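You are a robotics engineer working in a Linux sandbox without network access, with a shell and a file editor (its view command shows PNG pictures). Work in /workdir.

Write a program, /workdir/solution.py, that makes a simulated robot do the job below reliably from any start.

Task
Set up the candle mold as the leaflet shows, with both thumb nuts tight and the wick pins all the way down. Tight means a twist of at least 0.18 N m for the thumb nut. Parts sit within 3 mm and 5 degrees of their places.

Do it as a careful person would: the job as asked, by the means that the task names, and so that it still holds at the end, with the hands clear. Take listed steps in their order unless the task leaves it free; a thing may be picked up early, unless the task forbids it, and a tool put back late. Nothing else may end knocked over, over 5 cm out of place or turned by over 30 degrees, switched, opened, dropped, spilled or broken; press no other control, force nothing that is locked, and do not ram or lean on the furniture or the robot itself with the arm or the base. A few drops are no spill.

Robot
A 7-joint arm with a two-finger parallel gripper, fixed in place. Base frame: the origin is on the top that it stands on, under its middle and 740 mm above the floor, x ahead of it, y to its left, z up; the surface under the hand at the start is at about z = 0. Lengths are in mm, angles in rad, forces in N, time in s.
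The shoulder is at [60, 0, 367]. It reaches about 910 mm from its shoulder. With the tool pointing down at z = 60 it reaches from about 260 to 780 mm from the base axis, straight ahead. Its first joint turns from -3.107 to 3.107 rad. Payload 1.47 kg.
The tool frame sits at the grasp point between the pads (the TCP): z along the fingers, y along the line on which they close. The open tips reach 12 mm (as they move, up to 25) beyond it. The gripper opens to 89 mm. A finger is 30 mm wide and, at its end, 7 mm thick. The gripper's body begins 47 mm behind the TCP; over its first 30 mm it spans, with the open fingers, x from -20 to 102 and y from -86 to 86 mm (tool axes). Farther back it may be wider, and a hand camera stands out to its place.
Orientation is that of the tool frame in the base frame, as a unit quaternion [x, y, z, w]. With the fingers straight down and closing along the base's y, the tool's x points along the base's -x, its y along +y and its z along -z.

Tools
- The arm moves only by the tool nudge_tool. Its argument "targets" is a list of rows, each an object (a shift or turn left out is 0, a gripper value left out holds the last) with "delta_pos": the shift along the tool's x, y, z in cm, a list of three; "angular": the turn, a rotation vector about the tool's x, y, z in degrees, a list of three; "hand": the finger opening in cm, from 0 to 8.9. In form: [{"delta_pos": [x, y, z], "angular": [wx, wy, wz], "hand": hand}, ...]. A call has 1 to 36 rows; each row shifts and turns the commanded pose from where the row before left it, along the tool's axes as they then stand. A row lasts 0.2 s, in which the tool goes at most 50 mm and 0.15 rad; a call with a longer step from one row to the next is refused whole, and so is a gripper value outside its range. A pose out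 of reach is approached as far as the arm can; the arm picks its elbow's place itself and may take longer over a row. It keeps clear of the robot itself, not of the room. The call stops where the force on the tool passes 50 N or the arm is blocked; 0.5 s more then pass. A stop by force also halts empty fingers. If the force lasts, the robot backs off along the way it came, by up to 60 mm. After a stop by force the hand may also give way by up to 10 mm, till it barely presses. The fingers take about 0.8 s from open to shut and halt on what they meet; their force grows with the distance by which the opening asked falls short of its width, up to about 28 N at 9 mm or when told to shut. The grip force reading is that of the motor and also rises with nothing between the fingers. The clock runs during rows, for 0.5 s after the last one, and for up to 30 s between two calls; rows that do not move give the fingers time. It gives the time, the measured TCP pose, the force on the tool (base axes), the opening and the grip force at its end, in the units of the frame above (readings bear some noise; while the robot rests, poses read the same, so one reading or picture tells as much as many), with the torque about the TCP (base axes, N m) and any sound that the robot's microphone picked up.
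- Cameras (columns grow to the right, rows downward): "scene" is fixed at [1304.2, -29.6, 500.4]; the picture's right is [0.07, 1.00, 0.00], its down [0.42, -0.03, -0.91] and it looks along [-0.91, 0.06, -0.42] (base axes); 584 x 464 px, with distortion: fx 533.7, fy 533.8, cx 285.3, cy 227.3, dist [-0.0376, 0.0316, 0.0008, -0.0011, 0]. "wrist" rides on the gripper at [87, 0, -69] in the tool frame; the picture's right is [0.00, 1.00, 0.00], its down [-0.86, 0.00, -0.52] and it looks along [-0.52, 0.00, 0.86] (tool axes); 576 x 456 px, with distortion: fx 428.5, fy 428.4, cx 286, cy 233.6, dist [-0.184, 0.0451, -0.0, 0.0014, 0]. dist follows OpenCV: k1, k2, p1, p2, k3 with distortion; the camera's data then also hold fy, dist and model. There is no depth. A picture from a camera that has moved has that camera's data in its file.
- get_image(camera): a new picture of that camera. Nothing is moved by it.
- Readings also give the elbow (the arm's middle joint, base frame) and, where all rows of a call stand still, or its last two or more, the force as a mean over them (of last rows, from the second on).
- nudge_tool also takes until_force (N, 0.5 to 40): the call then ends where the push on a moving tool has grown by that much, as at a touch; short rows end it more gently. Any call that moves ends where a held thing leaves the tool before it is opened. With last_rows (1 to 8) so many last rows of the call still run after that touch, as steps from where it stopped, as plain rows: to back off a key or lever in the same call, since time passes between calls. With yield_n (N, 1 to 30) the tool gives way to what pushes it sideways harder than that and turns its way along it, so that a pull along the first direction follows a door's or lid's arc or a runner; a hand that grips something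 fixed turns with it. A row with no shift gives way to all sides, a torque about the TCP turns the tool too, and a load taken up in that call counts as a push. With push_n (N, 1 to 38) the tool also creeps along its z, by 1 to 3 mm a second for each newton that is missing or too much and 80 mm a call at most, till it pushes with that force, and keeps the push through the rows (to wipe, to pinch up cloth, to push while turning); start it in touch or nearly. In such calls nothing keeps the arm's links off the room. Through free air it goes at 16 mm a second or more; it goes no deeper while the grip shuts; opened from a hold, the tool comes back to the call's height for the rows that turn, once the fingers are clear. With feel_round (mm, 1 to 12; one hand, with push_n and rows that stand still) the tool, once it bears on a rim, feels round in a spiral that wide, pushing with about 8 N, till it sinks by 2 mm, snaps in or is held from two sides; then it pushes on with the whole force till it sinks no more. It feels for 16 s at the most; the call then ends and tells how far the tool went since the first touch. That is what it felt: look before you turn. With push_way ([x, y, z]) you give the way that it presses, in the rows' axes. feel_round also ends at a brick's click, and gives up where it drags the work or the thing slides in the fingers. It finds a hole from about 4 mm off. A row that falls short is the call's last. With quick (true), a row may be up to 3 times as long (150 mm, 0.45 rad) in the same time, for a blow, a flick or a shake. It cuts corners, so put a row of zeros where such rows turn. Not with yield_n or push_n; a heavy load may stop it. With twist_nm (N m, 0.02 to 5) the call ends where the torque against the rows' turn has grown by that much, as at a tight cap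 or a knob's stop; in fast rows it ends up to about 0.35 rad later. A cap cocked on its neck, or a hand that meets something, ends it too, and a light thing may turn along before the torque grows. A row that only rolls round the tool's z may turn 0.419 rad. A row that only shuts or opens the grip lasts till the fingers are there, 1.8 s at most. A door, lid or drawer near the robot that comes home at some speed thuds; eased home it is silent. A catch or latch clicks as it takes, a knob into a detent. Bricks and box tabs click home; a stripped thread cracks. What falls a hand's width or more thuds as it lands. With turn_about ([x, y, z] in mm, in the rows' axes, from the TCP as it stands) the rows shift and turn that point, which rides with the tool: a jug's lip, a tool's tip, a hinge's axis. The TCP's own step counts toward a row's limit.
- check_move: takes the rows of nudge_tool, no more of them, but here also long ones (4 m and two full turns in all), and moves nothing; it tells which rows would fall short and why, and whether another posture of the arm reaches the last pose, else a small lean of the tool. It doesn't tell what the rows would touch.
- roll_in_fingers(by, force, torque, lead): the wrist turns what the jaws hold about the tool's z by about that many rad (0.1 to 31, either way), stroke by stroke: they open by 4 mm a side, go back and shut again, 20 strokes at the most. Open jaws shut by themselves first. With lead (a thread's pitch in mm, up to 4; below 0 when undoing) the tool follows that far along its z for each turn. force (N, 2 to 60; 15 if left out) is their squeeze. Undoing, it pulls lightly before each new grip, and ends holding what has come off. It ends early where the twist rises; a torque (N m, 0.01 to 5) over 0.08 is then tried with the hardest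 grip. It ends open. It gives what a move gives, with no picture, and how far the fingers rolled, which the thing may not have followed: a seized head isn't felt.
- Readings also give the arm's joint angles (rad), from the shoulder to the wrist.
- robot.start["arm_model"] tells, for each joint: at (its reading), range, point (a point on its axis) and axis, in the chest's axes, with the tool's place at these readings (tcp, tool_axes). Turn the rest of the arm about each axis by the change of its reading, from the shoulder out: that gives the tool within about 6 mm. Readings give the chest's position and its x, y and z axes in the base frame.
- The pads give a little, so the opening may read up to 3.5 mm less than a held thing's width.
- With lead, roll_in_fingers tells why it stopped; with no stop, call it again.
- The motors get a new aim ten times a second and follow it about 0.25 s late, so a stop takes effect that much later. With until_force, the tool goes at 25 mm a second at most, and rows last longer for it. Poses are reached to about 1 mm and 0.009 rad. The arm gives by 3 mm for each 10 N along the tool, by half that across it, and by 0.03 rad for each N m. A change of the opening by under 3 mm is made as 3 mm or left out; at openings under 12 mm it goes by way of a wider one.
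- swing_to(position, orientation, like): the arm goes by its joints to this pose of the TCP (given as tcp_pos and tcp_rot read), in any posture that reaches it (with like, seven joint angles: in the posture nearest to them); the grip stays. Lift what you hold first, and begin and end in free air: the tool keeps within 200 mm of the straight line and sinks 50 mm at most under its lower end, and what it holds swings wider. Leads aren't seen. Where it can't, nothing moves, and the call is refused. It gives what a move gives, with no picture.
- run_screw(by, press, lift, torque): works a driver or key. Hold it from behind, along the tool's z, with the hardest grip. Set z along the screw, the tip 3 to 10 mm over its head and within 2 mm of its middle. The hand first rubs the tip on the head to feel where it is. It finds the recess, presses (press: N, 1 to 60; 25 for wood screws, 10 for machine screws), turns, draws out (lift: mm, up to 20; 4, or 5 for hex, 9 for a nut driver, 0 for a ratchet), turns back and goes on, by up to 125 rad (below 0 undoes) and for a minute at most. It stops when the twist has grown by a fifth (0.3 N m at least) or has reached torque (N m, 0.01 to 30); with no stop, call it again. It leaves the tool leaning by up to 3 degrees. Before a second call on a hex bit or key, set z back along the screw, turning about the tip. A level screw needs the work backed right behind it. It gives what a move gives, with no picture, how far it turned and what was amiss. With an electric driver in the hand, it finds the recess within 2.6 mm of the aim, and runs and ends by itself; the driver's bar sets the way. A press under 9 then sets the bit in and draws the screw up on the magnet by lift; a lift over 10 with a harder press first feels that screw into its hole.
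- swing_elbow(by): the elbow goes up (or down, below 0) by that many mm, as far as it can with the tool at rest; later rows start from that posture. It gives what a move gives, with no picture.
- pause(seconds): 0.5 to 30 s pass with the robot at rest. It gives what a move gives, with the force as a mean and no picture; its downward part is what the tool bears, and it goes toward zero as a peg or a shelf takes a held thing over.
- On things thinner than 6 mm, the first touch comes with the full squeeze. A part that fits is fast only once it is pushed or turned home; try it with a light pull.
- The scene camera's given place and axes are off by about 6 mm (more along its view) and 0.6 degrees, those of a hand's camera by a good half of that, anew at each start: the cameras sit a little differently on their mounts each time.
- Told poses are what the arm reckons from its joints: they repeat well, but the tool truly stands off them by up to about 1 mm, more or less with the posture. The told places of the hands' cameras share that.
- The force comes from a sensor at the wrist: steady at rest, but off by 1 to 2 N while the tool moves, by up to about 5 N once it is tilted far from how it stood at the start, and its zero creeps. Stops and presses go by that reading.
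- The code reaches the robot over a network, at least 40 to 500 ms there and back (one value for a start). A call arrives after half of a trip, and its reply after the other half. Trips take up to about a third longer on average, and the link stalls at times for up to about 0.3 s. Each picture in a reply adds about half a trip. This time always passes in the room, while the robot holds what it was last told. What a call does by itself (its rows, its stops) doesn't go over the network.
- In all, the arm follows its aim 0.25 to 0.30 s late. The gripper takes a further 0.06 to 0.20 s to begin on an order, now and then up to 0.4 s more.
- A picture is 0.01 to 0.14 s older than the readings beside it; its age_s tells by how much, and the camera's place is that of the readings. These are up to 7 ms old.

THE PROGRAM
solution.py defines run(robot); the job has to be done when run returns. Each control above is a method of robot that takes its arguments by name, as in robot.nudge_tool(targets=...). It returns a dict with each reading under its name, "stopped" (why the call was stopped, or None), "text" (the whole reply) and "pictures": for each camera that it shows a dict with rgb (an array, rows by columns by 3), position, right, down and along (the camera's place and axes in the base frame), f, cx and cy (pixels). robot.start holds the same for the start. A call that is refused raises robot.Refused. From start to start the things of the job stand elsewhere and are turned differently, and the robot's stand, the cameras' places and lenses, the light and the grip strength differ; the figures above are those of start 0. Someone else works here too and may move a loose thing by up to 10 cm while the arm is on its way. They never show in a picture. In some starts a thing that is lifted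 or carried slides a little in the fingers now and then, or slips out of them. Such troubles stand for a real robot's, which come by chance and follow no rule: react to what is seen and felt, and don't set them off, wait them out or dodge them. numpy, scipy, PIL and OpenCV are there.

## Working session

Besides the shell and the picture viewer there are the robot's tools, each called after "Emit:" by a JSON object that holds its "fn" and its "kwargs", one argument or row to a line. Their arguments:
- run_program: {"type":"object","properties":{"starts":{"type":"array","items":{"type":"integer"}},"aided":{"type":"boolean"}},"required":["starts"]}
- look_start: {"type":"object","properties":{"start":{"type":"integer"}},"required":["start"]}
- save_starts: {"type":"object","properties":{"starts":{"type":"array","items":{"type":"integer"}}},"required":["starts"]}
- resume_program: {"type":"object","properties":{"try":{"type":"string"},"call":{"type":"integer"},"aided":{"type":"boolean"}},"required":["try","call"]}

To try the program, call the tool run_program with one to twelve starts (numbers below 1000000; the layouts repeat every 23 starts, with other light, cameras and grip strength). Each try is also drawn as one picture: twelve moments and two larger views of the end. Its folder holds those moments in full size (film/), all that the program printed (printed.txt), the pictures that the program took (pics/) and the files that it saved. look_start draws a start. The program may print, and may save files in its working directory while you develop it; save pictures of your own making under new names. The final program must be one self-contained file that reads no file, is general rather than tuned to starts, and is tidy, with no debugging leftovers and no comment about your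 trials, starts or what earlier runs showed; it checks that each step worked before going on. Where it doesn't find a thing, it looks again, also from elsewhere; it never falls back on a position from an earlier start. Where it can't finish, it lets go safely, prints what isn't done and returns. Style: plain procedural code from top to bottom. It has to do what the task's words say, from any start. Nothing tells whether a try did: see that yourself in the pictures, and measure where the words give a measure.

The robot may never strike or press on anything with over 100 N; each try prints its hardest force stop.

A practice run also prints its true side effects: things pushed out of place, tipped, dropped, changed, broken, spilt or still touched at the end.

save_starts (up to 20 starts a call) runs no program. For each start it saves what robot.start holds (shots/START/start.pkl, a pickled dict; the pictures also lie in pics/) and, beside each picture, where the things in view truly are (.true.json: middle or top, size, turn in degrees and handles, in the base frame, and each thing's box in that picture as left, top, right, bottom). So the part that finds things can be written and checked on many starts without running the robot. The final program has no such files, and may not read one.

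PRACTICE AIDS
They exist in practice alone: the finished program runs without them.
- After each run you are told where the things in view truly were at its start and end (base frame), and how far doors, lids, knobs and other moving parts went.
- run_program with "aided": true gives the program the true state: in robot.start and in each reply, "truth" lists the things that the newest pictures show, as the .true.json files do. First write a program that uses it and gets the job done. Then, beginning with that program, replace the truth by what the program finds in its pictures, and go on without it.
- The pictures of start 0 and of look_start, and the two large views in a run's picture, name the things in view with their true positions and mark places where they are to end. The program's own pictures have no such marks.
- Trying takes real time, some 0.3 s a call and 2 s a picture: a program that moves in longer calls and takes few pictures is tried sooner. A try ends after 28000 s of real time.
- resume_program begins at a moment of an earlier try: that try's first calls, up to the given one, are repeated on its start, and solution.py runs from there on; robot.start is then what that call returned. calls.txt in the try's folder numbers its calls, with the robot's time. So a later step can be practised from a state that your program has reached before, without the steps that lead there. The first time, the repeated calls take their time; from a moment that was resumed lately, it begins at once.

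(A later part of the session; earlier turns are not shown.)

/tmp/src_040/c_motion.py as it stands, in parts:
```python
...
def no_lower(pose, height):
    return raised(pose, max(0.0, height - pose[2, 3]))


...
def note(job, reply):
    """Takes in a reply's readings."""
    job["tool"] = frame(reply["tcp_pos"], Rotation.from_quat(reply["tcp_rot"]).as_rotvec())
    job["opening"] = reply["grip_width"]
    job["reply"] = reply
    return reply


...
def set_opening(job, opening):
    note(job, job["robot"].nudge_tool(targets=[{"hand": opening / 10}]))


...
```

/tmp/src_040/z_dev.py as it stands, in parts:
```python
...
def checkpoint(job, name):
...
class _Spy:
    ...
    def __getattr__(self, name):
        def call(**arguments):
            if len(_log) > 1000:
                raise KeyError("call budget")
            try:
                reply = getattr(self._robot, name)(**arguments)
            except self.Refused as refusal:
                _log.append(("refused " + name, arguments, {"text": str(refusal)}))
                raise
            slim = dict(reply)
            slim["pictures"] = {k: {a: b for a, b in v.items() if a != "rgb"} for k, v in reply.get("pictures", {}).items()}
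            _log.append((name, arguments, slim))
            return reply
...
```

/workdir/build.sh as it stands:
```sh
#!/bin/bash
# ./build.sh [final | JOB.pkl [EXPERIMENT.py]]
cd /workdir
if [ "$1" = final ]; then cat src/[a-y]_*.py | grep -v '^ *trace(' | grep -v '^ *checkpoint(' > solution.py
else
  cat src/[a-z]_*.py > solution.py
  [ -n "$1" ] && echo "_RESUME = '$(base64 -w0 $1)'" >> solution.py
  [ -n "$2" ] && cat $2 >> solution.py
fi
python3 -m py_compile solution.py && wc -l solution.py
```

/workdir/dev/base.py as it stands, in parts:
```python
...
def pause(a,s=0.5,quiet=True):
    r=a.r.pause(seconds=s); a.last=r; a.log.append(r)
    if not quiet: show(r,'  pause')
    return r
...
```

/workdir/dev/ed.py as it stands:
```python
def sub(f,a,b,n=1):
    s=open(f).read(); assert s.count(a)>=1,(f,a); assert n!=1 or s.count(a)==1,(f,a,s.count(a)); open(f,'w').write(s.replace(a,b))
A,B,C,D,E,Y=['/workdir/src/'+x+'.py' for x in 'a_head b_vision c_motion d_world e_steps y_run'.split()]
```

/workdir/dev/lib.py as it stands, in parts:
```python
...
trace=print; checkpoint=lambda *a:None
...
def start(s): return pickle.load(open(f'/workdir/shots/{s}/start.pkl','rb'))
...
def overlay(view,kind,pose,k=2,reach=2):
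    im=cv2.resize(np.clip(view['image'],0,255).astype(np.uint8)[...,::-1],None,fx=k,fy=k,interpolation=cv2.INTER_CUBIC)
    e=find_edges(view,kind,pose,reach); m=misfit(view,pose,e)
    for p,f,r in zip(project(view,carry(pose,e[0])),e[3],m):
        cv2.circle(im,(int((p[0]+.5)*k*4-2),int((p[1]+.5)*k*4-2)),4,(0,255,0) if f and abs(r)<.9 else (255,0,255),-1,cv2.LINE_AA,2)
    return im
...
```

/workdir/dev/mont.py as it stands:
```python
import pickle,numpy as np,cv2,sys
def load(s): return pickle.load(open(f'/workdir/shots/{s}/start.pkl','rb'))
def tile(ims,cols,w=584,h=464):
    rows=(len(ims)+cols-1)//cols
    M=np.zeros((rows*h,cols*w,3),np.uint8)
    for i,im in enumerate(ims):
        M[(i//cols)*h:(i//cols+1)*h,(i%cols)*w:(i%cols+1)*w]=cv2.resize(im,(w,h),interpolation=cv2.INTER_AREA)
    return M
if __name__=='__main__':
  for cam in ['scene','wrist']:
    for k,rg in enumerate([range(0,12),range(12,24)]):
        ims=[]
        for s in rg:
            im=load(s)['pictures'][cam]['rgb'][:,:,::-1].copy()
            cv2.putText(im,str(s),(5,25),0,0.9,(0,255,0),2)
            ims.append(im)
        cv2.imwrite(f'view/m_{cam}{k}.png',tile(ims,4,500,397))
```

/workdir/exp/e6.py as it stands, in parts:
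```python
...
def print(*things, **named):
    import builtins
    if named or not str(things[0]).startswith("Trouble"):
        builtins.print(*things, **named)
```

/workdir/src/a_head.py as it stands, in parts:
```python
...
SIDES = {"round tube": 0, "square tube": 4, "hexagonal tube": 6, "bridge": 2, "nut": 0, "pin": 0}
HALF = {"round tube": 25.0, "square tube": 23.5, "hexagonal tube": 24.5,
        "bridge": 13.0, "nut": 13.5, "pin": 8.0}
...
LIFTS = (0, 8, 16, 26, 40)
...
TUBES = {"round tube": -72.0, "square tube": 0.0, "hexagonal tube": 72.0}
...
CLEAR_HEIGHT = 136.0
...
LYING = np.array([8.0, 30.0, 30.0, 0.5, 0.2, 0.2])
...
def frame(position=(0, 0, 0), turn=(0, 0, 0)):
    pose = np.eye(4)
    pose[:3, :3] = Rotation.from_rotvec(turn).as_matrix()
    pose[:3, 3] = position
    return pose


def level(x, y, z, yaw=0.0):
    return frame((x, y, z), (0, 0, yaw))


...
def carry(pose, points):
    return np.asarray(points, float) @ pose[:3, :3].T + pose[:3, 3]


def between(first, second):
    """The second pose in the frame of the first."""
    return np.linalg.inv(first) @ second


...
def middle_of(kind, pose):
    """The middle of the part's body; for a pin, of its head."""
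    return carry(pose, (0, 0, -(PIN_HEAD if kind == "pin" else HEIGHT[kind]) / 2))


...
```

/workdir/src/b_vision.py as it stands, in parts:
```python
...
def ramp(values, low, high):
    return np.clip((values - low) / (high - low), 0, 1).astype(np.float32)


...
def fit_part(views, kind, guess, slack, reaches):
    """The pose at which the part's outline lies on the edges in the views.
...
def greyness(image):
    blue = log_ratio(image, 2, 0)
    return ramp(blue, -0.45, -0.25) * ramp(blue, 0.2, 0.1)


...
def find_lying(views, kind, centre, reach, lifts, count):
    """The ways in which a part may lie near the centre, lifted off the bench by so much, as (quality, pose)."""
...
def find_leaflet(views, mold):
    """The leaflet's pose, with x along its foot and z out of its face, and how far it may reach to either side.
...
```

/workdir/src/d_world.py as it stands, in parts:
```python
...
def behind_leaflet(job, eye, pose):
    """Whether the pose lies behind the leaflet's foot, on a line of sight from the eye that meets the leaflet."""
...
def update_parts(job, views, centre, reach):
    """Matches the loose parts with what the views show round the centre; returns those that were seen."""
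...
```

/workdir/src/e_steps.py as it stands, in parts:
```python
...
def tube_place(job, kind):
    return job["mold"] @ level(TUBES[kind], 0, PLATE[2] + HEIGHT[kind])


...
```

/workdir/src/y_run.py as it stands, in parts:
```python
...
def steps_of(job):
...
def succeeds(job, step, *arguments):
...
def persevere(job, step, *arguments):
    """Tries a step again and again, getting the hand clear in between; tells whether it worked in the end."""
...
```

```bash
cd /workdir && cat > /tmp/t50.py <<'EOF'
exec(open('/workdir/dev/lib.py').read())
mold,err,V=pickle.load(open('/tmp/176.pkl','rb')); V={v['n']:v for v in V}
kind='hexagonal tube'; ims=[]
for n in (153,146):
    q,p=find_lying([V[n]],kind,mold[:2,3],480,[0],4)[0]; print(q,fit_part([V[n]],kind,p,LYING,(2,))[1:])
    ims.append(overlay(V[n],kind,p,1))
cv2.imwrite('view/t50.png',np.hstack(ims))
EOF
python3 /tmp/t50.py
```

```text
0.9190031152647975 (np.float64(0.9365079365079365), np.float64(0.5887850467289719))
0.6813186813186813 (np.float64(0.6813186813186813), np.float64(1.0))
```

View /workdir/view/t50.png

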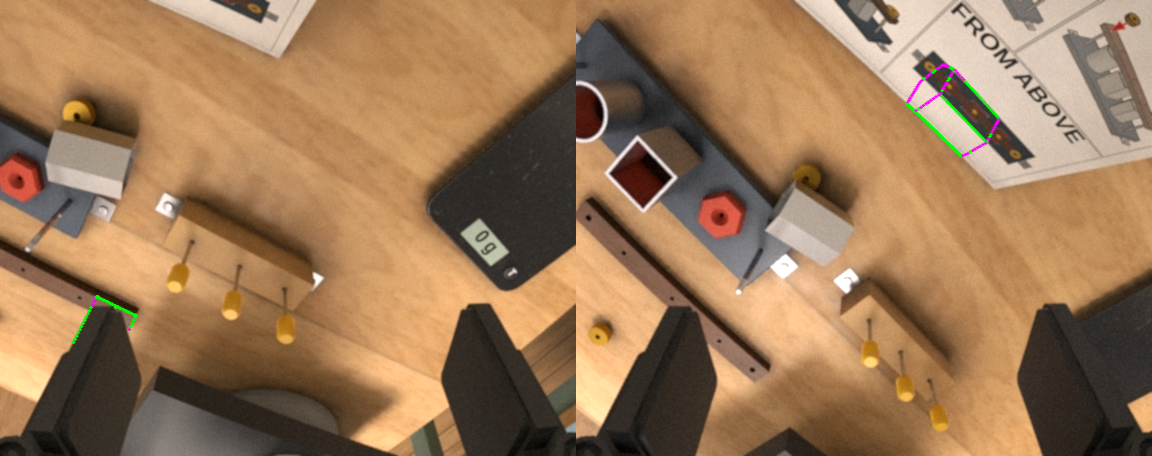

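```bash
cd /workdir && cat > /tmp/t51.py <<'EOF'
exec(open('/workdir/dev/lib.py').read())
import multiprocessing as mp
C=[c for c in pickle.load(open('/tmp/pairs.pkl','rb')) if 'start14' not in c[0]]; old=greyness
new=lambda im: old(im)*ramp(im[...,1],55,75)
def one(i):
    global greyness
    name,kind,mid,vs=C[i]; out=[]
    for greyness in (old,new):
        w=[x for x in find_lying(vs,kind,mid,45,LIFTS,1) if middle_of(kind,x[1])[2]>HALF[kind]-6]
        q,p=w[0] if w else (0,np.eye(4)); out.append((round(float(q),2),round(float(np.arctan2(p[2,1],-p[2,0])),2)))
    return name,kind[:3],out
R=mp.Pool(2).map(one,range(len(C)))
for r in R:
    if abs(r[2][0][0]-r[2][1][0])>.04 or r[2][1][0]<.62: print(r)
print({(r[1],r[2][1][1]) for r in R if r[2][1][0]>.62})
mold,err,V=pickle.load(open('/tmp/176.pkl','rb')); kind='hexagonal tube'
job={'leaflet':find_leaflet(V[:9],mold)}
for greyness in (old,new):
    H=[(round(float(q),2),v['n'],middle_of(kind,p).round().tolist()) for v in V if 130<v['n']<172 for q,p in find_lying([v],kind,mold[:2,3],480,[0],4) if q>.55 and not behind_leaflet(job,v['pose'],p)]
    print(sorted(H)[::-1][:12])
EOF
time python3 /tmp/t51.py
```

```text
('025_start22 251', 'hex', [(0.34, 0.36), (0.3, 0.57)])
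('025_start22 254', 'hex', [(0.31, 0.72), (0.31, 0.14)])
('025_start7 85', 'rou', [(0.26, -0.03), (0.26, -0.03)])
('025_start7 112', 'rou', [(0.26, -0.03), (0.26, -0.03)])
('025_start7 139', 'rou', [(0.31, -0.02), (0.31, -0.02)])
{('squ', 0.0), ('squ', -0.01), ('rou', -0.0), ('hex', 0.03), ('hex', 0.53), ('hex', 0.04), ('hex', 0.52), ('squ', 0.01)}
[(0.92, 153, [111.0, 286.0, 35.0]), (0.91, 150, [306.0, 367.0, 34.0]), (0.9, 150, [306.0, 367.0, 34.0]), (0.9, 150, [306.0, 367.0, 34.0]), (0.89, 153, [307.0, 368.0, 33.0]), (0.89, 153, [113.0, 286.0, 37.0]), (0.6, 153, [98.0, 287.0, 21.0]), (0.6, 143, [231.0, 613.0, 33.0]), (0.59, 153, [319.0, 371.0, 31.0]), (0.59, 150, [241.0, 480.0, -56.0]), (0.58, 170, [241.0, 411.0, 59.0]), (0.58, 153, [228.0, 388.0, 9.0])]
[(0.98, 135, [306.0, 368.0, 34.0]), (0.98, 135, [306.0, 368.0, 34.0]), (0.98, 135, [306.0, 368.0, 34.0]), (0.91, 150, [306.0, 367.0, 34.0]), (0.9, 170, [305.0, 368.0, 34.0]), (0.9, 170, [305.0, 368.0, 34.0]), (0.9, 150, [306.0, 367.0, 34.0]), (0.9, 150, [306.0, 367.0, 34.0]), (0.89, 170, [305.0, 368.0, 34.0]), (0.89, 153, [307.0, 368.0, 33.0]), (0.69, 146, [300.0, 362.0, 23.0]), (0.67, 146, [301.0, 362.0, 24.0])]
real	2m59.513s
user	4m50.584s
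sys	0m1.081s
```

```bash
cd /workdir && cat > /tmp/p11.py <<'EOF'
exec(open('/workdir/dev/ed.py').read())
sub(B,'''    return ramp(blue, -0.45, -0.25) * ramp(blue, 0.2, 0.1)
''','''    return ramp(blue, -0.45, -0.25) * ramp(blue, 0.2, 0.1) * ramp(image[..., 1], 55, 75)
''')
EOF
python3 /tmp/p11.py; cat > /tmp/t52.py <<'EOF'
exec(open('/workdir/dev/lib.py').read())
mold,err,V=pickle.load(open('/tmp/176.pkl','rb'))
names = [*TUBES, "bridge", "first nut", "second nut", "first pin", "second pin", "third pin"]
parts = [{"name": n, "kind": n if n in SIDES else n.split()[1], "pose": None, "placed": False} for n in names]
job={"camera error":err,"mold":mold,"parts":parts,"held":None,"leaflet":find_leaflet(V[:9],mold),"block":[],"barred":[]}
update_parts(job,V[:9],mold[:2,3],480)
job['block']=[p['pose'] for p in parts[6:]]
for p in parts[:2]: p['pose'],p['placed']=tube_place(job,p['kind']),True
parts[2]['pose']=None; parts[3]['pose']=level(123,399,14,-np.pi/2)
job['reply']={}
pickle.dump((109,3,job),open('/tmp/job176.pkl','wb'))
print([(p['name'],None if p['pose'] is None else p['pose'][:3,3]) for p in parts])
EOF
python3 /tmp/t52.py; cat > exp/e8.py <<'EOF'


def _experiment(job, name):
    note(job, job["robot"].start)
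    job["aim"] = job["tool"]
    steps = steps_of(job)[1:]
    for index in range(name, name + 3):
        checkpoint(job, index)
        if not persevere(job, *steps[index][1:]):
            print("Not done", steps[index][0])
            return
EOF
./build.sh /tmp/job176.pkl exp/e8.py
```

```text
  found first nut [328.5  398.38] -7.057879783676751
  found bridge [162.67 495.92] -89.05541663102657
  found square tube [355.84 704.47] 51.42519067510362
  found round tube [ 93.88 616.96] 0.0008657394566321596
  found hexagonal tube [113.24 760.51] 10.504443490249804
  found second nut [  3.06 427.93] -0.0534658148230828
  found first pin [283.5  147.74] -22.855549044708113
  found second pin [282.83 202.2 ] 23.43200935937654
  found third pin [283.08 253.21] 6.718485068116717
[('round tube', array([242.82, 572.63,  82.  ])), ('square tube', array([242.69, 500.64,  82.  ])), ('hexagonal tube', None), ('bridge', array([123., 399.,  14.])), ('first nut', array([328.5 , 398.38,  15.  ])), ('second nut', array([  3.06, 427.93,  15.  ])), ('first pin', array([283.5 , 147.74, 111.  ])), ('second pin', array([282.83, 202.2 , 111.  ])), ('third pin', array([283.08, 253.21, 111.  ]))]
1844 solution.py
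```

Emit:
{"fn": "resume_program", "kwargs": {
  "try": "040_start176",
  "call": 109
}}

```text
start 176: the program ran to its end; ended at 399 s after 111 calls; force stops 0; side effects: none; picture: runs/041_start176/film.png
truly, at the start (base frame, mm): round mold tube middle [95.0, 616.0, 33.0], turned -168.0 degrees; square mold tube middle [356.0, 704.0, 33.0], turned 51.0 degrees; hexagonal mold tube middle [114.0, 760.0, 33.0], turned -170.0 degrees; wick bridge middle [164.0, 495.0, 7.0], turned -89.0 degrees; wick pin middle [284.0, 253.0, 59.0], turned -90.0 degrees; wick pin middle [284.0, 201.0, 59.0], turned -90.0 degrees; wick pin middle [284.0, 148.0, 59.0], turned -90.0 degrees; thumb nut middle [328.0, 398.0, 8.0], turned 38.0 degrees; thumb nut middle [4.0, 428.0, 8.0], turned -134.0 degrees
truly, at the end (base frame, mm): round mold tube middle [244.0, 572.0, 49.0], turned 176.0 degrees; square mold tube middle [244.0, 500.0, 49.0], turned 90.0 degrees; hexagonal mold tube middle [243.0, 428.0, 49.0], turned -90.0 degrees; wick bridge middle [244.0, 501.0, 89.0], turned -90.0 degrees; wick pin middle [284.0, 253.0, 59.0], turned -90.0 degrees; wick pin middle [284.0, 201.0, 59.0], turned -90.0 degrees; wick pin middle [284.0, 148.0, 59.0], turned -90.0 degrees; thumb nut middle [329.0, 399.0, 8.0], turned 38.0 degrees; thumb nut middle [4.0, 428.0, 8.0], turned -134.0 degrees; leaflet middle [531.0, 489.0, 133.0], turned -83.0 degrees
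cpu 17 calls 111 pictures 20
```

```bash
cd /workdir && cut -c1-190 runs/041_start176/trace.txt | head -50; ls exp; cat exp/e4.py exp/e5.py | head -90
```

```text
[109] == 3 t 193.60
[112]   confirm hexagonal tube [-1.5  -3.97 -0.16] 0.09 fit 0.13 1.00
[125]   hint hexagonal tube [305.86 367.28  34.24] 0.87
[129]   close look 1 -1.20 hexagonal tube [305.86 367.28  24.5 ] 0.62
[132]   close look 2 1.20 hexagonal tube [305.86 367.28  24.5 ] 0.93 [306.54 367.2   32.28] [-0.2   0.97  0.12]
[132]   plan hexagonal tube inf
[132]   plan hexagonal tube inf
[132]   plan hexagonal tube 2.30 tilt 0.15 0.03 at [-10.49   0.34 -37.36] rolls -0.81 -0.13
[135]   check every row is in reach
[139]   gripped fallen 48.80 [0.02 0.53 0.1 ] [0.899, 0.511, 0.091, 2.395, 0.466, 0.147, -1.258]
[145]   put down 4.11 tilt 0.04 roll -0.13 at [-40.25 356.6   24.5 ] [-0.38  0.92  0.  ] [1.892, 0.372, -0.065, 2.723, -0.098, 0.009, -0.033]
[152]   close look 1 -1.20 hexagonal tube [-27.62 326.12  24.5 ] 0.62
[155]   close look 2 1.20 hexagonal tube [-27.62 326.12  24.5 ] 0.87 [-40.27 321.76  25.  ] [-0.4   0.92 -0.01]
[155]   plan hexagonal tube inf
[155]   plan hexagonal tube 4.07 tilt -0.42 1.16 at [ -6.19   3.59 -25.57] rolls -0.11 -2.11
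[158]   check every row is in reach
[162]   gripped fallen 56.40 [-0.03  1.24  1.05] [1.845, 0.545, 0.044, 2.279, -0.091, 0.74, -0.016]
[169]   put down 2.30 tilt 1.17 roll -2.11 at [-27.62 326.12  66.  ] [0. 0. 1.] [1.103, 0.976, 0.33, 1.85, 0.34, 1.365, -2.737]
[172]   plan hexagonal tube 0.14 tilt 0.00 0.00 at [  0.     0.   -10.23] rolls -0.52 -0.40
[176]   check every row is in reach
[177]   seen [ 0.16 -0.45  0.  ] [ 0.    0.   -0.01]
[182]   gripped 48.80 moved [0.57 0.14 0.34] fit 0.99
[187]   in hand 0.98
[191]   in hand 0.85
[191]   seat 0 0 0.44 [0.9, -0.2, 0.2]
[195]   confirm hexagonal tube [-0.12 -0.1   0.56] -0.18 fit 1.00 1.00
[195] == 4 t 360.90
[198]   confirm round tube [-0.36  0.15  0.26] 0.16 fit 1.00 1.00
[198]   confirm square tube [-0.53  0.2   1.25] -0.26 fit 0.99 1.00
[198]   confirm hexagonal tube [-0.03 -0.38  0.88] -0.14 fit 1.00 1.00
[198] == 5 t 363.80
[198]   plan bridge 2.12 tilt -0.00 0.00 at [ 0.    0.   13.35] rolls -0.16 -0.35
[201]   check every row is in reach
[202]   seen [0.63 0.65 0.  ] [ 0.  0. -0.]
[207]   gripped 26.10 moved [0.75 0.58 0.5 ] fit 0.83
[212]   in hand 0.84
[216]   in hand 0.86
[216]   seat 0 0 0.90 [-0.5, -3.4, 9.0]
[220]   confirm bridge [ 1.58 -0.68  1.27] 0.06 fit 0.87 0.77
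e1.py
e2.py
e3.py
e4.py
e5.py
e6.py
e7.py
e8.py


_travel, _rng, _events = travel, None, []
_CHANCE = {"round tube": 0.35, "square tube": 0.35, "hexagonal tube": 0.35, "bridge": 0.6, "nut": 0.35, "pin": 0.35}


def travel(job, goal, height=CLEAR_HEIGHT + 30, opening=None):
    global _rng
    part = job["held"]
    if _rng is None:
        _rng = np.random.default_rng(int(abs(job["tool"][:3, 3]).sum() * 10) + int(job["robot"].start["pictures"]["scene"]["f"] * 10))
    if part is not None and "tested" not in part:
        part["tested"] = True
        if _rng.random() < _CHANCE[part["kind"]]:
            rows = rows_along(job["aim"], arc(job["aim"], no_lower(goal, height)), 40)[:36]
            at = int(_rng.integers(len(rows)))
            rows[at]["hand"] = min(8.9, job["opening"] / 10 + 1.2)
            note(job, job["robot"].nudge_tool(targets=(rows + [{}] * 4)[:at + 4][:36]))
            job["aim"] = job["tool"]
            job["robot"].pause(seconds=2)
            set_opening(job, 0)
            reply = job["robot"].get_image(camera="scene")
            trace("## dropped", part["name"], at, len(rows), [(t["centre"], t.get("tilt")) for t in reply.get("truth", []) if t["name"].split()[-1] == part["kind"].split()[-1] and (part["kind"] not in TUBES or t["name"][:3] == part["kind"][:3])])
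            _events.append(part["name"])
            raise RuntimeError("test drop")
    _travel(job, goal, height, opening)


def tighten_nuts(job, *_):
    pass


def persevere(job, step, *arguments):
    if _hopeless or step is step_back:
        return True
    for _ in range(4):
        if succeeds(job, step, *arguments):
            return True
        succeeds(job, recover) or succeeds(job, recover) or succeeds(job, let_go)
    part = arguments[0]
    trace("## FAILED", part["name"])
    print("FAILED", part["name"])
    succeeds(job, let_go)
    part["placed"], part["pose"] = True, level(2000, 2000, 100)
    if part["kind"] not in ("pin", "nut"):
        _hopeless.append(1)
    return True


_hopeless = []


def print(*things, **named):
    import builtins
    if named or not str(things[0]).startswith("Trouble"):
        builtins.print(*things, **named)


def _experiment(job, name):
    global TWIST
    first, second = job["parts"][4:6]

    def truth(label):
        reply = job["robot"].get_image(camera="scene")
        trace("## ", label, [(t["centre"], t["yaw"]) for t in reply.get("truth", []) if "nut" in t["name"]])

    for part, short in ((first, 6.0), (second, 2.5)):
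        turn_nut(job, part, part["to go"] - short)
    truth("near")
    for twist in (0.28,) * 7:
        TWIST = twist
        for part in (first, second):
            turn_nut(job, part, 10)
            truth(f"{twist} {part['name']}")
```

```bash
cd /workdir && cat > /tmp/t53.py <<'EOF'
exec(open('/workdir/dev/lib.py').read())
import re
for run in sorted(glob.glob('runs/026*')+glob.glob('runs/029*')+glob.glob('runs/031*')+glob.glob('runs/034*')+glob.glob('runs/035*')):
    t=open(run+'/trace.txt').read(); L=None; out=[]
    for m in re.finditer(r'\[(\d+)\] !! .*(left the tool|slipped out)',t):
        n=int(m[1]); L=L or pickle.load(open(run+'/log.pkl','rb')); mold=pickle.load(open(run+'/cal.pkl','rb'))[0]
        name=re.findall(r'plan (\w+ ?\w*) ',t[:m.start()])[-1].split()
        r=next(L[k][2] for k in range(n-1,0,-1) if 'tcp_pos' in L[k][2])
        out.append(f"{name[-1] if name[0]!='bridge' else 'bridge'}:{L[n-1][0][:2]}{carry(np.linalg.inv(mold),r['tcp_pos']).round().astype(int).tolist()}")
    if out: print(run[5:],' '.join(out))
EOF
python3 /tmp/t53.py; sed -n 1,60p exp/e6.py
```

```text
026_start105 tube:nu[-229, -45, 190] nut:nu[126, -170, 139]
026_start108 nut:nu[105, 87, 56] nut:nu[109, 88, 164] nut:nu[-3, -201, 210]
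029_start118 tube:sw[-1, 4, 192] nut:nu[40, 88, 163]
029_start120 bridge:nu[-39, -172, 164]
029_start123 tube:nu[-262, 6, 194] tube:nu[-208, -136, 190] tube:nu[-67, 103, 191]
029_start124 nut:sw[243, -61, 164]
031_start132 tube:nu[-11, 87, 191] bridge:nu[70, -125, 138] nut:nu[308, 122, 57] nut:sw[327, 66, 164] nut:nu[268, -141, 213]
031_start134 tube:nu[-121, 96, 190]
031_start138 nut:nu[314, -130, 162]
034_start146 tube:nu[-134, -168, 192]
034_start148 nut:nu[75, 94, 47]
034_start151 tube:nu[-99, 149, 192] tube:sw[86, -10, 192]
035_start161 nut:sw[174, -47, 163] nut:sw[224, -42, 169] nut:nu[88, -206, 107] pin:nu[246, 42, 155]


def _told(job, part):
    reply = job["robot"].get_image(camera="wrist")
    return [(t["centre"], t.get("tilt")) for t in reply.get("truth", []) if t["name"].split()[-1] == part["kind"]]


def _fetch(job, part, goal):
    for _ in range(4):
        if succeeds(job, pick_up, part, goal):
            return True
        succeeds(job, recover) or succeeds(job, recover) or succeeds(job, let_go)
    return False


def _shove(job, part, wall, normal):
    kind, pose = part["kind"], part["pose"]
    middle = middle_of(kind, pose) - (10 * pose[:3, 2] if kind == "pin" else 0)
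    gap = (middle - wall) @ normal
    if gap > 110 or gap < 5:
        return
    points = obstacles(job, part)
    best = None
    for sign in (0, np.pi):
        facing = np.arctan2(normal[1], normal[0]) + sign
        start = hand_pose((middle + 42 * normal) * (1, 1, 0) + (0, 0, 3 + finger_reach(0)), facing)
        end = frame(-normal * (gap + 42 - 15 - 2 * HALF[kind] * (0.9 if kind == "pin" else 0.8))) @ start
        if all(awkwardness(kind, pose, between(pose, tool), points, True) < np.inf for tool in (start, end)):
            best = start, end
            break
    if best is None:
        trace("## no shove")
        return
    start, end = best
    travel(job, no_lower(start, CLEAR_HEIGHT + 30), opening=0)
    if not feel_way(job, start[2, 3] - job["aim"][2, 3], 4):
        feel_towards(job, end, 4, 3.0)
        move(job, [frame(normal * 15) @ job["aim"]], 5)
    move(job, [no_lower(job["aim"], CLEAR_HEIGHT + 30)], 15)


def _trial(job, part, goal, rng):
    mold, kind = job["mold"], part["kind"]
    points = obstacles(job, part)
    for _ in range(200):
        side = rng.choice((-1, 1))
        if rng.random() < (0.6 if kind == "nut" else 0.35):
            wall, name = carry(mold, (rng.uniform(-120, 120), 42 * side, 0)), "plate"
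        else:
            wall, name = carry(mold, (299 + rng.uniform(-55, 55), 41 + 21 * side, 0)), "block"
        normal = mold[:3, 1] * side
        place = level(*(wall + 62 * normal)[:2], HEIGHT[kind] + (25 if kind == "nut" else 8), rng.uniform(0, 6.28))
        lean = rng.choice((0, 0.7, 0.9)) if kind == "nut" else 0.35
        tool = tool_for(job, place)
        tool = frame(tool[:3, 3], turn_of(tool)) @ frame(turn=(0, lean * rng.choice((-1, 1)), 0))
        grip = np.linalg.inv(job["in hand"])
        if kind == "pin" and abs(tool[:3, 0] @ normal) > 0.3:
            continue
        if awkwardness(kind, tool @ job["in hand"], grip, points) < 4:
            break
```

```bash
cd /workdir && cat > exp/e9.py <<'EOF'


_travel, _rng = travel, None
_CHANCE = {"round tube": 0.3, "square tube": 0.35, "hexagonal tube": 0.4, "bridge": 0.4, "nut": 0.5, "pin": 0.4}


def travel(job, goal, height=CLEAR_HEIGHT + 30, opening=None):
    global _rng
    part = job["held"]
    if _rng is None:
        _rng = np.random.default_rng(int(job["robot"].start["pictures"]["scene"]["f"] * 10))
    if part is not None and "tested" not in part and (abs(between(job["mold"], goal)[:2, 3]) < (140, 30)).all():
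        part["tested"] = True
        if _rng.random() < _CHANCE[part["kind"]]:
            back = (job["aim"][:3, 3] - goal[:3, 3]) * (1, 1, 0)
            back *= _rng.choice((0, 0, 8, 20, 35)) / np.linalg.norm(back)
            _travel(job, frame(back) @ no_lower(goal, height), height)
            set_opening(job, job["opening"] + 3.1)
            job["robot"].pause(seconds=2)
            set_opening(job, 0)
            reply = job["robot"].get_image(camera="scene")
            trace("## dropped", part["name"], np.linalg.norm(back), job["opening"], [carry(np.linalg.inv(job["mold"]), t["centre"]).round() for t in reply.get("truth", []) if t["name"].split()[-1] == part["kind"].split()[-1] and (part["kind"] not in TUBES or t["name"][:3] == part["kind"][:3])])
            raise RuntimeError("test drop")
    _travel(job, goal, height, opening)


def tighten_nuts(job, *_):
    pass


def persevere(job, step, *arguments):
    if _hopeless or step is step_back:
        return True
    for _ in range(4):
        if succeeds(job, step, *arguments):
            return True
        succeeds(job, recover) or succeeds(job, recover) or succeeds(job, let_go)
    part = arguments[0]
    trace("## FAILED", part["name"])
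    print("FAILED", part["name"])
    succeeds(job, let_go)
    part["placed"], part["pose"] = True, level(2000, 2000, 100)
    if part["kind"] not in ("pin", "nut"):
        _hopeless.append(1)
    return True


_hopeless = []


def print(*things, **named):
    import builtins
    if named or not str(things[0]).startswith("Trouble"):
        builtins.print(*things, **named)
EOF
sed -i 's/len(_log) > 1000/len(_log) > 1200/' src/z_dev.py; ./build.sh "" exp/e9.py
```

```text
1886 solution.py
```

Emit:
{"fn": "run_program", "kwargs": {
  "starts": [0,1,3,5,7,10,12,14,17,19,20,22],
  "aided": true
}}

```text
start 0: the program ran to its end; ended at 832 s after 458 calls; force stops 1, the hardest at 50 N; side effects: none; picture: runs/042_start0/film.png
truly, at the start (base frame, mm): round mold tube middle [322.0, -67.0, 33.0], turned -163.0 degrees; square mold tube middle [425.0, 230.0, 33.0], turned 89.0 degrees; hexagonal mold tube middle [233.0, 160.0, 33.0], turned 136.0 degrees; wick bridge middle [531.0, -125.0, 7.0], turned 142.0 degrees; wick pin middle [697.0, 134.0, 59.0], turned 0.0 degrees; wick pin middle [749.0, 133.0, 59.0], turned 0.0 degrees; wick pin middle [802.0, 134.0, 59.0], turned 0.0 degrees; thumb nut middle [764.0, -38.0, 8.0], turned 48.0 degrees; thumb nut middle [623.0, 46.0, 8.0], turned -53.0 degrees
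truly, at the end (base frame, mm): round mold tube middle [378.0, 93.0, 49.0], turned -133.0 degrees; square mold tube middle [450.0, 93.0, 49.0], turned 90.0 degrees; hexagonal mold tube middle [522.0, 93.0, 49.0], turned 120.0 degrees; wick bridge middle [451.0, 93.0, 89.0], turned 180.0 degrees; wick pin middle [379.0, 94.0, 69.0], turned -45.0 degrees; wick pin middle [450.0, 93.0, 69.0], turned 30.0 degrees; wick pin middle [523.0, 93.0, 69.0], turned 12.0 degrees; thumb nut middle [575.0, 93.0, 109.0], turned 43.0 degrees; thumb nut middle [325.0, 93.0, 109.0], turned 97.0 degrees; leaflet middle [414.0, 398.0, 133.0], turned 7.0 degrees
The mold is set up.
cpu 52 calls 458 pictures 78

start 1: the program ran to its end; ended at 1874 s after 848 calls; force stops 1, the hardest at 50 N; side effects: none; picture: runs/042_start1/film.png
truly, at the start (base frame, mm): round mold tube middle [745.0, 211.0, 33.0], turned -76.0 degrees; square mold tube middle [608.0, 38.0, 33.0], turned -64.0 degrees; hexagonal mold tube middle [568.0, 384.0, 33.0], turned 41.0 degrees; wick bridge middle [402.0, 268.0, 7.0], turned 78.0 degrees; wick pin middle [380.0, -93.0, 59.0], turned -135.0 degrees; wick pin middle [343.0, -129.0, 59.0], turned -135.0 degrees; wick pin middle [305.0, -167.0, 59.0], turned -135.0 degrees; thumb nut middle [166.0, -166.0, 8.0], turned -159.0 degrees; thumb nut middle [333.0, 58.0, 8.0], turned 101.0 degrees
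truly, at the end (base frame, mm): round mold tube middle [576.0, 162.0, 49.0], turned -74.0 degrees; square mold tube middle [529.0, 114.0, 52.0], turned -45.0 degrees; hexagonal mold tube middle [474.0, 60.0, 49.0], turned 105.0 degrees; wick bridge middle [401.0, 268.0, 7.0], turned 77.0 degrees; wick pin middle [380.0, -93.0, 59.0], turned -135.0 degrees; wick pin middle [343.0, -129.0, 59.0], turned -135.0 degrees; wick pin middle [305.0, -167.0, 59.0], turned -135.0 degrees; thumb nut middle [166.0, -166.0, 8.0], turned -159.0 degrees; thumb nut middle [333.0, 58.0, 8.0], turned 101.0 degrees; leaflet middle [644.0, -281.0, 133.0], turned -135.0 degrees
truly, parts that move: kitchen scale tare button slides from 0 (shut) to 2 (open) mm: -0 at the start, -0 to -0 on the way, -0 at the end
CRASH TypeError: list indices must be integers or slices, not str
cpu 377 calls 848 pictures 237

start 3: the program ran to its end; ended at 1895 s after 989 calls; force stops 0; side effects: none; picture: runs/042_start3/film.png
truly, at the start (base frame, mm): round mold tube middle [248.0, 729.0, 33.0], turned 80.0 degrees; square mold tube middle [411.0, 500.0, 33.0], turned -88.0 degrees; hexagonal mold tube middle [151.0, 646.0, 33.0], turned 135.0 degrees; wick bridge middle [114.0, 442.0, 7.0], turned 114.0 degrees; wick pin middle [334.0, 203.0, 59.0], turned -90.0 degrees; wick pin middle [333.0, 151.0, 59.0], turned -90.0 degrees; wick pin middle [334.0, 98.0, 59.0], turned -90.0 degrees; thumb nut middle [215.0, 267.0, 8.0], turned 37.0 degrees; thumb nut middle [382.0, 410.0, 8.0], turned -59.0 degrees; kitchen scale tare button middle [471.0, -109.0, 19.0], slid to -0.0 (shut 0.0, open 2.0); kitchen scale middle [565.0, -70.0, 9.0], turned -100.0 degrees
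truly, at the end (base frame, mm): round mold tube middle [293.0, 522.0, 49.0], turned 63.0 degrees; square mold tube middle [293.0, 450.0, 49.0], turned -90.0 degrees; hexagonal mold tube middle [293.0, 378.0, 49.0], turned -150.0 degrees; wick bridge middle [293.0, 451.0, 89.0], turned 90.0 degrees; wick pin middle [292.0, 379.0, 69.0], turned -71.0 degrees; wick pin middle [292.0, 451.0, 69.0], turned -57.0 degrees; wick pin middle [293.0, 523.0, 69.0], turned -39.0 degrees; thumb nut middle [293.0, 325.0, 109.0], turned 132.0 degrees; thumb nut middle [377.0, 620.0, 11.0], turned 95.0 degrees; leaflet middle [606.0, 475.0, 133.0], turned -89.0 degrees
truly, parts that move: kitchen scale tare button slides from 0 (shut) to 2 (open) mm: -0 at the start, -0 to -0 on the way, -0 at the end
FAILED first nut
The mold is set up.
cpu 312 calls 989 pictures 192

start 5: the program ran to its end; ended at 801 s after 379 calls; force stops 0; side effects: none; picture: runs/042_start5/film.png
truly, at the start (base frame, mm): round mold tube middle [330.0, 685.0, 33.0], turned -117.0 degrees; square mold tube middle [417.0, 526.0, 33.0], turned -39.0 degrees; hexagonal mold tube middle [334.0, 588.0, 33.0], turned -166.0 degrees; wick bridge middle [121.0, 389.0, 7.0], turned -100.0 degrees; wick pin middle [334.0, 103.0, 59.0], turned -90.0 degrees; wick pin middle [333.0, 51.0, 59.0], turned -90.0 degrees; wick pin middle [334.0, -2.0, 59.0], turned -90.0 degrees; thumb nut middle [400.0, 60.0, 8.0], turned -108.0 degrees; thumb nut middle [377.0, 204.0, 8.0], turned 48.0 degrees; leaflet middle [575.0, 258.0, 133.0], turned -97.0 degrees
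truly, at the end (base frame, mm): round mold tube middle [293.0, 422.0, 49.0], turned -132.0 degrees; square mold tube middle [293.0, 350.0, 49.0], turned 90.0 degrees; hexagonal mold tube middle [293.0, 278.0, 49.0], turned -150.0 degrees; wick bridge middle [293.0, 351.0, 89.0], turned -90.0 degrees; wick pin middle [292.0, 278.0, 69.0], turned -66.0 degrees; wick pin middle [292.0, 423.0, 69.0], turned -44.0 degrees; wick pin middle [293.0, 351.0, 69.0], turned -49.0 degrees; thumb nut middle [293.0, 225.0, 109.0], turned -102.0 degrees; thumb nut middle [293.0, 475.0, 109.0], turned 169.0 degrees; leaflet middle [575.0, 258.0, 133.0], turned -96.0 degrees
truly, parts that move: kitchen scale tare button slides from 0 (shut) to 2 (open) mm: -0 at the start, -0 to -0 on the way, -0 at the end
The mold is set up.
cpu 48 calls 379 pictures 74

start 7: the program ran to its end; ended at 957 s after 525 calls; force stops 0; side effects: none; picture: runs/042_start7/film.png
truly, at the start (base frame, mm): round mold tube middle [101.0, 767.0, 33.0], turned 54.0 degrees; square mold tube middle [408.0, 538.0, 33.0], turned 88.0 degrees; hexagonal mold tube middle [104.0, 654.0, 33.0], turned 156.0 degrees; wick bridge middle [214.0, 518.0, 7.0], turned -87.0 degrees; wick pin middle [334.0, 303.0, 59.0], turned -90.0 degrees; wick pin middle [334.0, 251.0, 59.0], turned -90.0 degrees; wick pin middle [334.0, 198.0, 59.0], turned -90.0 degrees; thumb nut middle [443.0, 399.0, 8.0], turned 116.0 degrees; thumb nut middle [154.0, 428.0, 8.0], turned -143.0 degrees
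truly, at the end (base frame, mm): round mold tube middle [293.0, 622.0, 49.0], turned 40.0 degrees; square mold tube middle [293.0, 550.0, 49.0], turned 90.0 degrees; hexagonal mold tube middle [294.0, 478.0, 49.0], turned 150.0 degrees; wick bridge middle [294.0, 549.0, 89.0], turned -90.0 degrees; wick pin middle [293.0, 477.0, 69.0], turned -55.0 degrees; wick pin middle [293.0, 621.0, 69.0], turned -130.0 degrees; wick pin middle [294.0, 549.0, 69.0], turned 165.0 degrees; thumb nut middle [293.0, 425.0, 109.0], turned 49.0 degrees; thumb nut middle [293.0, 675.0, 109.0], turned -122.0 degrees; leaflet middle [611.0, 451.0, 133.0], turned -88.0 degrees
truly, parts that move: kitchen scale tare button slides from 0 (shut) to 2 (open) mm: -0 at the start, -0 to -0 on the way, -0 at the end
The mold is set up.
cpu 70 calls 525 pictures 94

start 10: the program ran to its end; ended at 1437 s after 768 calls; force stops 0; side effects: none; picture: runs/042_start10/film.png
truly, at the start (base frame, mm): round mold tube middle [336.0, 309.0, 33.0], turned 135.0 degrees; square mold tube middle [104.0, 342.0, 33.0], turned -59.0 degrees; hexagonal mold tube middle [214.0, 316.0, 33.0], turned 70.0 degrees; wick bridge middle [303.0, -30.0, 7.0], turned -161.0 degrees; wick pin middle [597.0, 234.0, 59.0], turned 0.0 degrees; wick pin middle [649.0, 233.0, 59.0], turned 0.0 degrees; wick pin middle [702.0, 234.0, 59.0], turned 0.0 degrees; thumb nut middle [717.0, 82.0, 8.0], turned 179.0 degrees; thumb nut middle [426.0, 287.0, 8.0], turned 59.0 degrees
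truly, at the end (base frame, mm): round mold tube middle [278.0, 193.0, 49.0], turned 135.0 degrees; square mold tube middle [350.0, 193.0, 49.0], turned 180.0 degrees; hexagonal mold tube middle [422.0, 193.0, 49.0], turned -120.0 degrees; wick bridge middle [350.0, 193.0, 89.0], turned 180.0 degrees; wick pin middle [278.0, 192.0, 69.0], turned 31.0 degrees; wick pin middle [350.0, 193.0, 69.0], turned 16.0 degrees; wick pin middle [421.0, 192.0, 69.0], turned 75.0 degrees; thumb nut middle [475.0, 193.0, 109.0], turned -33.0 degrees; thumb nut middle [225.0, 193.0, 109.0], turned 152.0 degrees; leaflet middle [431.0, 481.0, 133.0], turned 5.0 degrees
truly, parts that move: kitchen scale tare button slides from 0 (shut) to 2 (open) mm: -0 at the start, -0 to -0 on the way, -0 at the end
The mold is set up.
cpu 127 calls 768 pictures 145

start 12: the program ran to its end; ended at 1218 s after 555 calls; force stops 0; side effects: none; picture: runs/042_start12/film.png
truly, at the start (base frame, mm): round mold tube middle [304.0, 722.0, 33.0], turned -57.0 degrees; square mold tube middle [395.0, 610.0, 33.0], turned 140.0 degrees; hexagonal mold tube middle [192.0, 603.0, 33.0], turned -21.0 degrees; wick bridge middle [92.0, 413.0, 7.0], turned 72.0 degrees; wick pin middle [334.0, 203.0, 59.0], turned -90.0 degrees; wick pin middle [333.0, 151.0, 59.0], turned -90.0 degrees; wick pin middle [334.0, 98.0, 59.0], turned -90.0 degrees; thumb nut middle [407.0, 167.0, 8.0], turned -5.0 degrees; thumb nut middle [227.0, 60.0, 8.0], turned 161.0 degrees
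truly, at the end (base frame, mm): round mold tube middle [293.0, 522.0, 49.0], turned -72.0 degrees; square mold tube middle [293.0, 450.0, 49.0], turned 180.0 degrees; hexagonal mold tube middle [285.0, 378.0, 54.0], turned -31.0 degrees; wick bridge middle [92.0, 413.0, 7.0], turned 72.0 degrees; wick pin middle [334.0, 203.0, 59.0], turned -90.0 degrees; wick pin middle [333.0, 151.0, 59.0], turned -90.0 degrees; wick pin middle [334.0, 98.0, 59.0], turned -90.0 degrees; thumb nut middle [407.0, 167.0, 8.0], turned -5.0 degrees; thumb nut middle [227.0, 60.0, 8.0], turned 161.0 degrees
truly, parts that move: kitchen scale tare button slides from 0 (shut) to 2 (open) mm: -0 at the start, -0 to -0 on the way, -0 at the end
FAILED hexagonal tube
The mold is set up.
cpu 313 calls 555 pictures 161

start 14: the program ran to its end; ended at 2143 s after 1062 calls; force stops 0; side effects: none; picture: runs/042_start14/film.png
truly, at the start (base frame, mm): round mold tube middle [309.0, 141.0, 33.0], turned 4.0 degrees; square mold tube middle [376.0, -101.0, 33.0], turned -51.0 degrees; hexagonal mold tube middle [548.0, 15.0, 33.0], turned 118.0 degrees; wick bridge middle [473.0, -314.0, 7.0], turned 127.0 degrees; wick pin middle [658.0, -186.0, 59.0], turned -45.0 degrees; wick pin middle [695.0, -223.0, 59.0], turned -45.0 degrees; wick pin middle [733.0, -260.0, 59.0], turned -45.0 degrees; thumb nut middle [613.0, -55.0, 8.0], turned -121.0 degrees; thumb nut middle [721.0, -67.0, 8.0], turned -91.0 degrees
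truly, at the end (base frame, mm): round mold tube middle [404.0, 11.0, 49.0], turned -23.0 degrees; square mold tube middle [455.0, -41.0, 49.0], turned -45.0 degrees; hexagonal mold tube middle [505.0, -91.0, 49.0], turned -165.0 degrees; wick bridge middle [455.0, -41.0, 89.0], turned 135.0 degrees; wick pin middle [404.0, 10.0, 69.0], turned -80.0 degrees; wick pin middle [455.0, -41.0, 69.0], turned -22.0 degrees; wick pin middle [506.0, -92.0, 69.0], turned -178.0 degrees; thumb nut middle [366.0, 48.0, 109.0], turned 176.0 degrees; thumb nut middle [543.0, -129.0, 109.0], turned -163.0 degrees; leaflet middle [594.0, 183.0, 133.0], turned -46.0 degrees
truly, parts that move: kitchen scale tare button slides from 0 (shut) to 2 (open) mm: -0 at the start, -0 to -0 on the way, -0 at the end
The mold is set up.
cpu 232 calls 1062 pictures 222

start 17: the program ran to its end; ended at 850 s after 457 calls; force stops 0; side effects: cm round on the floor; picture: runs/042_start17/film.png
truly, at the start (base frame, mm): round mold tube middle [58.0, 286.0, 33.0], turned 64.0 degrees; square mold tube middle [457.0, 424.0, 33.0], turned -42.0 degrees; hexagonal mold tube middle [340.0, 381.0, 33.0], turned -111.0 degrees; wick bridge middle [421.0, 168.0, 7.0], turned -21.0 degrees; wick pin middle [597.0, 334.0, 59.0], turned 0.0 degrees; wick pin middle [649.0, 333.0, 59.0], turned 0.0 degrees; wick pin middle [702.0, 334.0, 59.0], turned 0.0 degrees; thumb nut middle [663.0, 411.0, 8.0], turned 81.0 degrees; thumb nut middle [524.0, 371.0, 8.0], turned 3.0 degrees
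truly, at the end (base frame, mm): square mold tube middle [457.0, 424.0, 33.0], turned -42.0 degrees; hexagonal mold tube middle [340.0, 381.0, 33.0], turned -111.0 degrees; wick bridge middle [421.0, 168.0, 7.0], turned -21.0 degrees; wick pin middle [597.0, 334.0, 59.0], turned 0.0 degrees; wick pin middle [649.0, 333.0, 59.0], turned 0.0 degrees; wick pin middle [702.0, 334.0, 59.0], turned 0.0 degrees; thumb nut middle [663.0, 411.0, 8.0], turned 81.0 degrees; thumb nut middle [524.0, 371.0, 8.0], turned 3.0 degrees; leaflet middle [352.0, 607.0, 133.0], turned 4.0 degrees
truly, parts that move: kitchen scale tare button slides from 0 (shut) to 2 (open) mm: -0 at the start, -0 to -0 on the way, -0 at the end
FAILED round tube
The mold is set up.
cpu 209 calls 457 pictures 135

start 19: the program ran to its end; ended at 569 s after 353 calls; force stops 0; side effects: none; picture: runs/042_start19/film.png
truly, at the start (base frame, mm): round mold tube middle [329.0, 388.0, 33.0], turned 59.0 degrees; square mold tube middle [210.0, 322.0, 33.0], turned 35.0 degrees; hexagonal mold tube middle [347.0, 149.0, 33.0], turned 40.0 degrees; wick bridge middle [508.0, 100.0, 7.0], turned -122.0 degrees; wick pin middle [697.0, 334.0, 59.0], turned 0.0 degrees; wick pin middle [749.0, 333.0, 59.0], turned 0.0 degrees; wick pin middle [802.0, 334.0, 59.0], turned 0.0 degrees; thumb nut middle [669.0, 229.0, 8.0], turned -137.0 degrees; thumb nut middle [709.0, 141.0, 8.0], turned 59.0 degrees; leaflet middle [354.0, 558.0, 133.0], turned 1.0 degrees
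truly, at the end (base frame, mm): round mold tube middle [378.0, 293.0, 49.0], turned 59.0 degrees; square mold tube middle [450.0, 293.0, 49.0], turned 0.0 degrees; hexagonal mold tube middle [522.0, 293.0, 49.0], turned 0.0 degrees; wick bridge middle [451.0, 293.0, 89.0], turned 180.0 degrees; wick pin middle [379.0, 292.0, 69.0], turned 9.0 degrees; wick pin middle [451.0, 293.0, 69.0], turned 17.0 degrees; wick pin middle [523.0, 292.0, 69.0], turned 77.0 degrees; thumb nut middle [638.0, 181.0, 8.0], turned -94.0 degrees; thumb nut middle [325.0, 293.0, 109.0], turned -10.0 degrees; leaflet middle [354.0, 558.0, 133.0], turned 1.0 degrees
truly, parts that move: kitchen scale tare button slides from 0 (shut) to 2 (open) mm: -0 at the start, -0 to -0 on the way, -0 at the end
FAILED second nut
The mold is set up.
cpu 35 calls 353 pictures 74

start 20: the program ran to its end; ended at 554 s after 348 calls; force stops 0; side effects: none; picture: runs/042_start20/film.png
truly, at the start (base frame, mm): round mold tube middle [712.0, -298.0, 33.0], turned -157.0 degrees; square mold tube middle [637.0, -186.0, 33.0], turned -7.0 degrees; hexagonal mold tube middle [478.0, -408.0, 33.0], turned 97.0 degrees; wick bridge middle [385.0, -122.0, 7.0], turned 2.0 degrees; wick pin middle [203.0, -334.0, 59.0], turned -180.0 degrees; wick pin middle [151.0, -333.0, 59.0], turned -180.0 degrees; wick pin middle [98.0, -334.0, 59.0], turned -180.0 degrees; thumb nut middle [30.0, -175.0, 8.0], turned -26.0 degrees; thumb nut middle [290.0, -405.0, 8.0], turned -40.0 degrees; leaflet middle [430.0, -574.0, 133.0], turned 176.0 degrees
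truly, at the end (base frame, mm): round mold tube middle [522.0, -293.0, 49.0], turned -157.0 degrees; square mold tube middle [450.0, -293.0, 49.0], turned 0.0 degrees; hexagonal mold tube middle [378.0, -293.0, 49.0], turned 120.0 degrees; wick bridge middle [451.0, -294.0, 89.0], turned 0.0 degrees; wick pin middle [379.0, -294.0, 69.0], turned -141.0 degrees; wick pin middle [523.0, -294.0, 69.0], turned -140.0 degrees; wick pin middle [450.0, -294.0, 69.0], turned -134.0 degrees; thumb nut middle [325.0, -293.0, 109.0], turned -60.0 degrees; thumb nut middle [575.0, -293.0, 109.0], turned 36.0 degrees; leaflet middle [430.0, -574.0, 133.0], turned 176.0 degrees
truly, parts that move: kitchen scale tare button slides from 0 (shut) to 2 (open) mm: -0 at the start, -0 to -0 on the way, -0 at the end
The mold is set up.
cpu 35 calls 348 pictures 72

start 22: the program ran to its end; ended at 1190 s after 701 calls; force stops 0; side effects: none; picture: runs/042_start22/film.png
truly, at the start (base frame, mm): round mold tube middle [353.0, 353.0, 33.0], turned -30.0 degrees; square mold tube middle [152.0, 255.0, 33.0], turned -55.0 degrees; hexagonal mold tube middle [211.0, 347.0, 33.0], turned -87.0 degrees; wick bridge middle [358.0, 39.0, 7.0], turned 168.0 degrees; wick pin middle [647.0, 284.0, 59.0], turned 0.0 degrees; wick pin middle [699.0, 283.0, 59.0], turned 0.0 degrees; wick pin middle [752.0, 284.0, 59.0], turned 0.0 degrees; thumb nut middle [591.0, 340.0, 8.0], turned 180.0 degrees; thumb nut middle [584.0, 181.0, 8.0], turned -47.0 degrees
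truly, at the end (base frame, mm): round mold tube middle [328.0, 243.0, 49.0], turned -49.0 degrees; square mold tube middle [400.0, 243.0, 49.0], turned -90.0 degrees; hexagonal mold tube middle [472.0, 243.0, 49.0], turned -120.0 degrees; wick bridge middle [401.0, 243.0, 89.0], turned 180.0 degrees; wick pin middle [329.0, 244.0, 69.0], turned 27.0 degrees; wick pin middle [401.0, 244.0, 69.0], turned 15.0 degrees; wick pin middle [473.0, 243.0, 69.0], turned 105.0 degrees; thumb nut middle [373.0, 436.0, 13.0], turned 51.0 degrees; thumb nut middle [525.0, 243.0, 109.0], turned -30.0 degrees; leaflet middle [352.0, 545.0, 133.0], turned -1.0 degrees
truly, parts that move: kitchen scale tare button slides from 0 (shut) to 2 (open) mm: -0 at the start, -0 to -0 on the way, -0 at the end
FAILED first nut
The mold is set up.
cpu 128 calls 701 pictures 138
```

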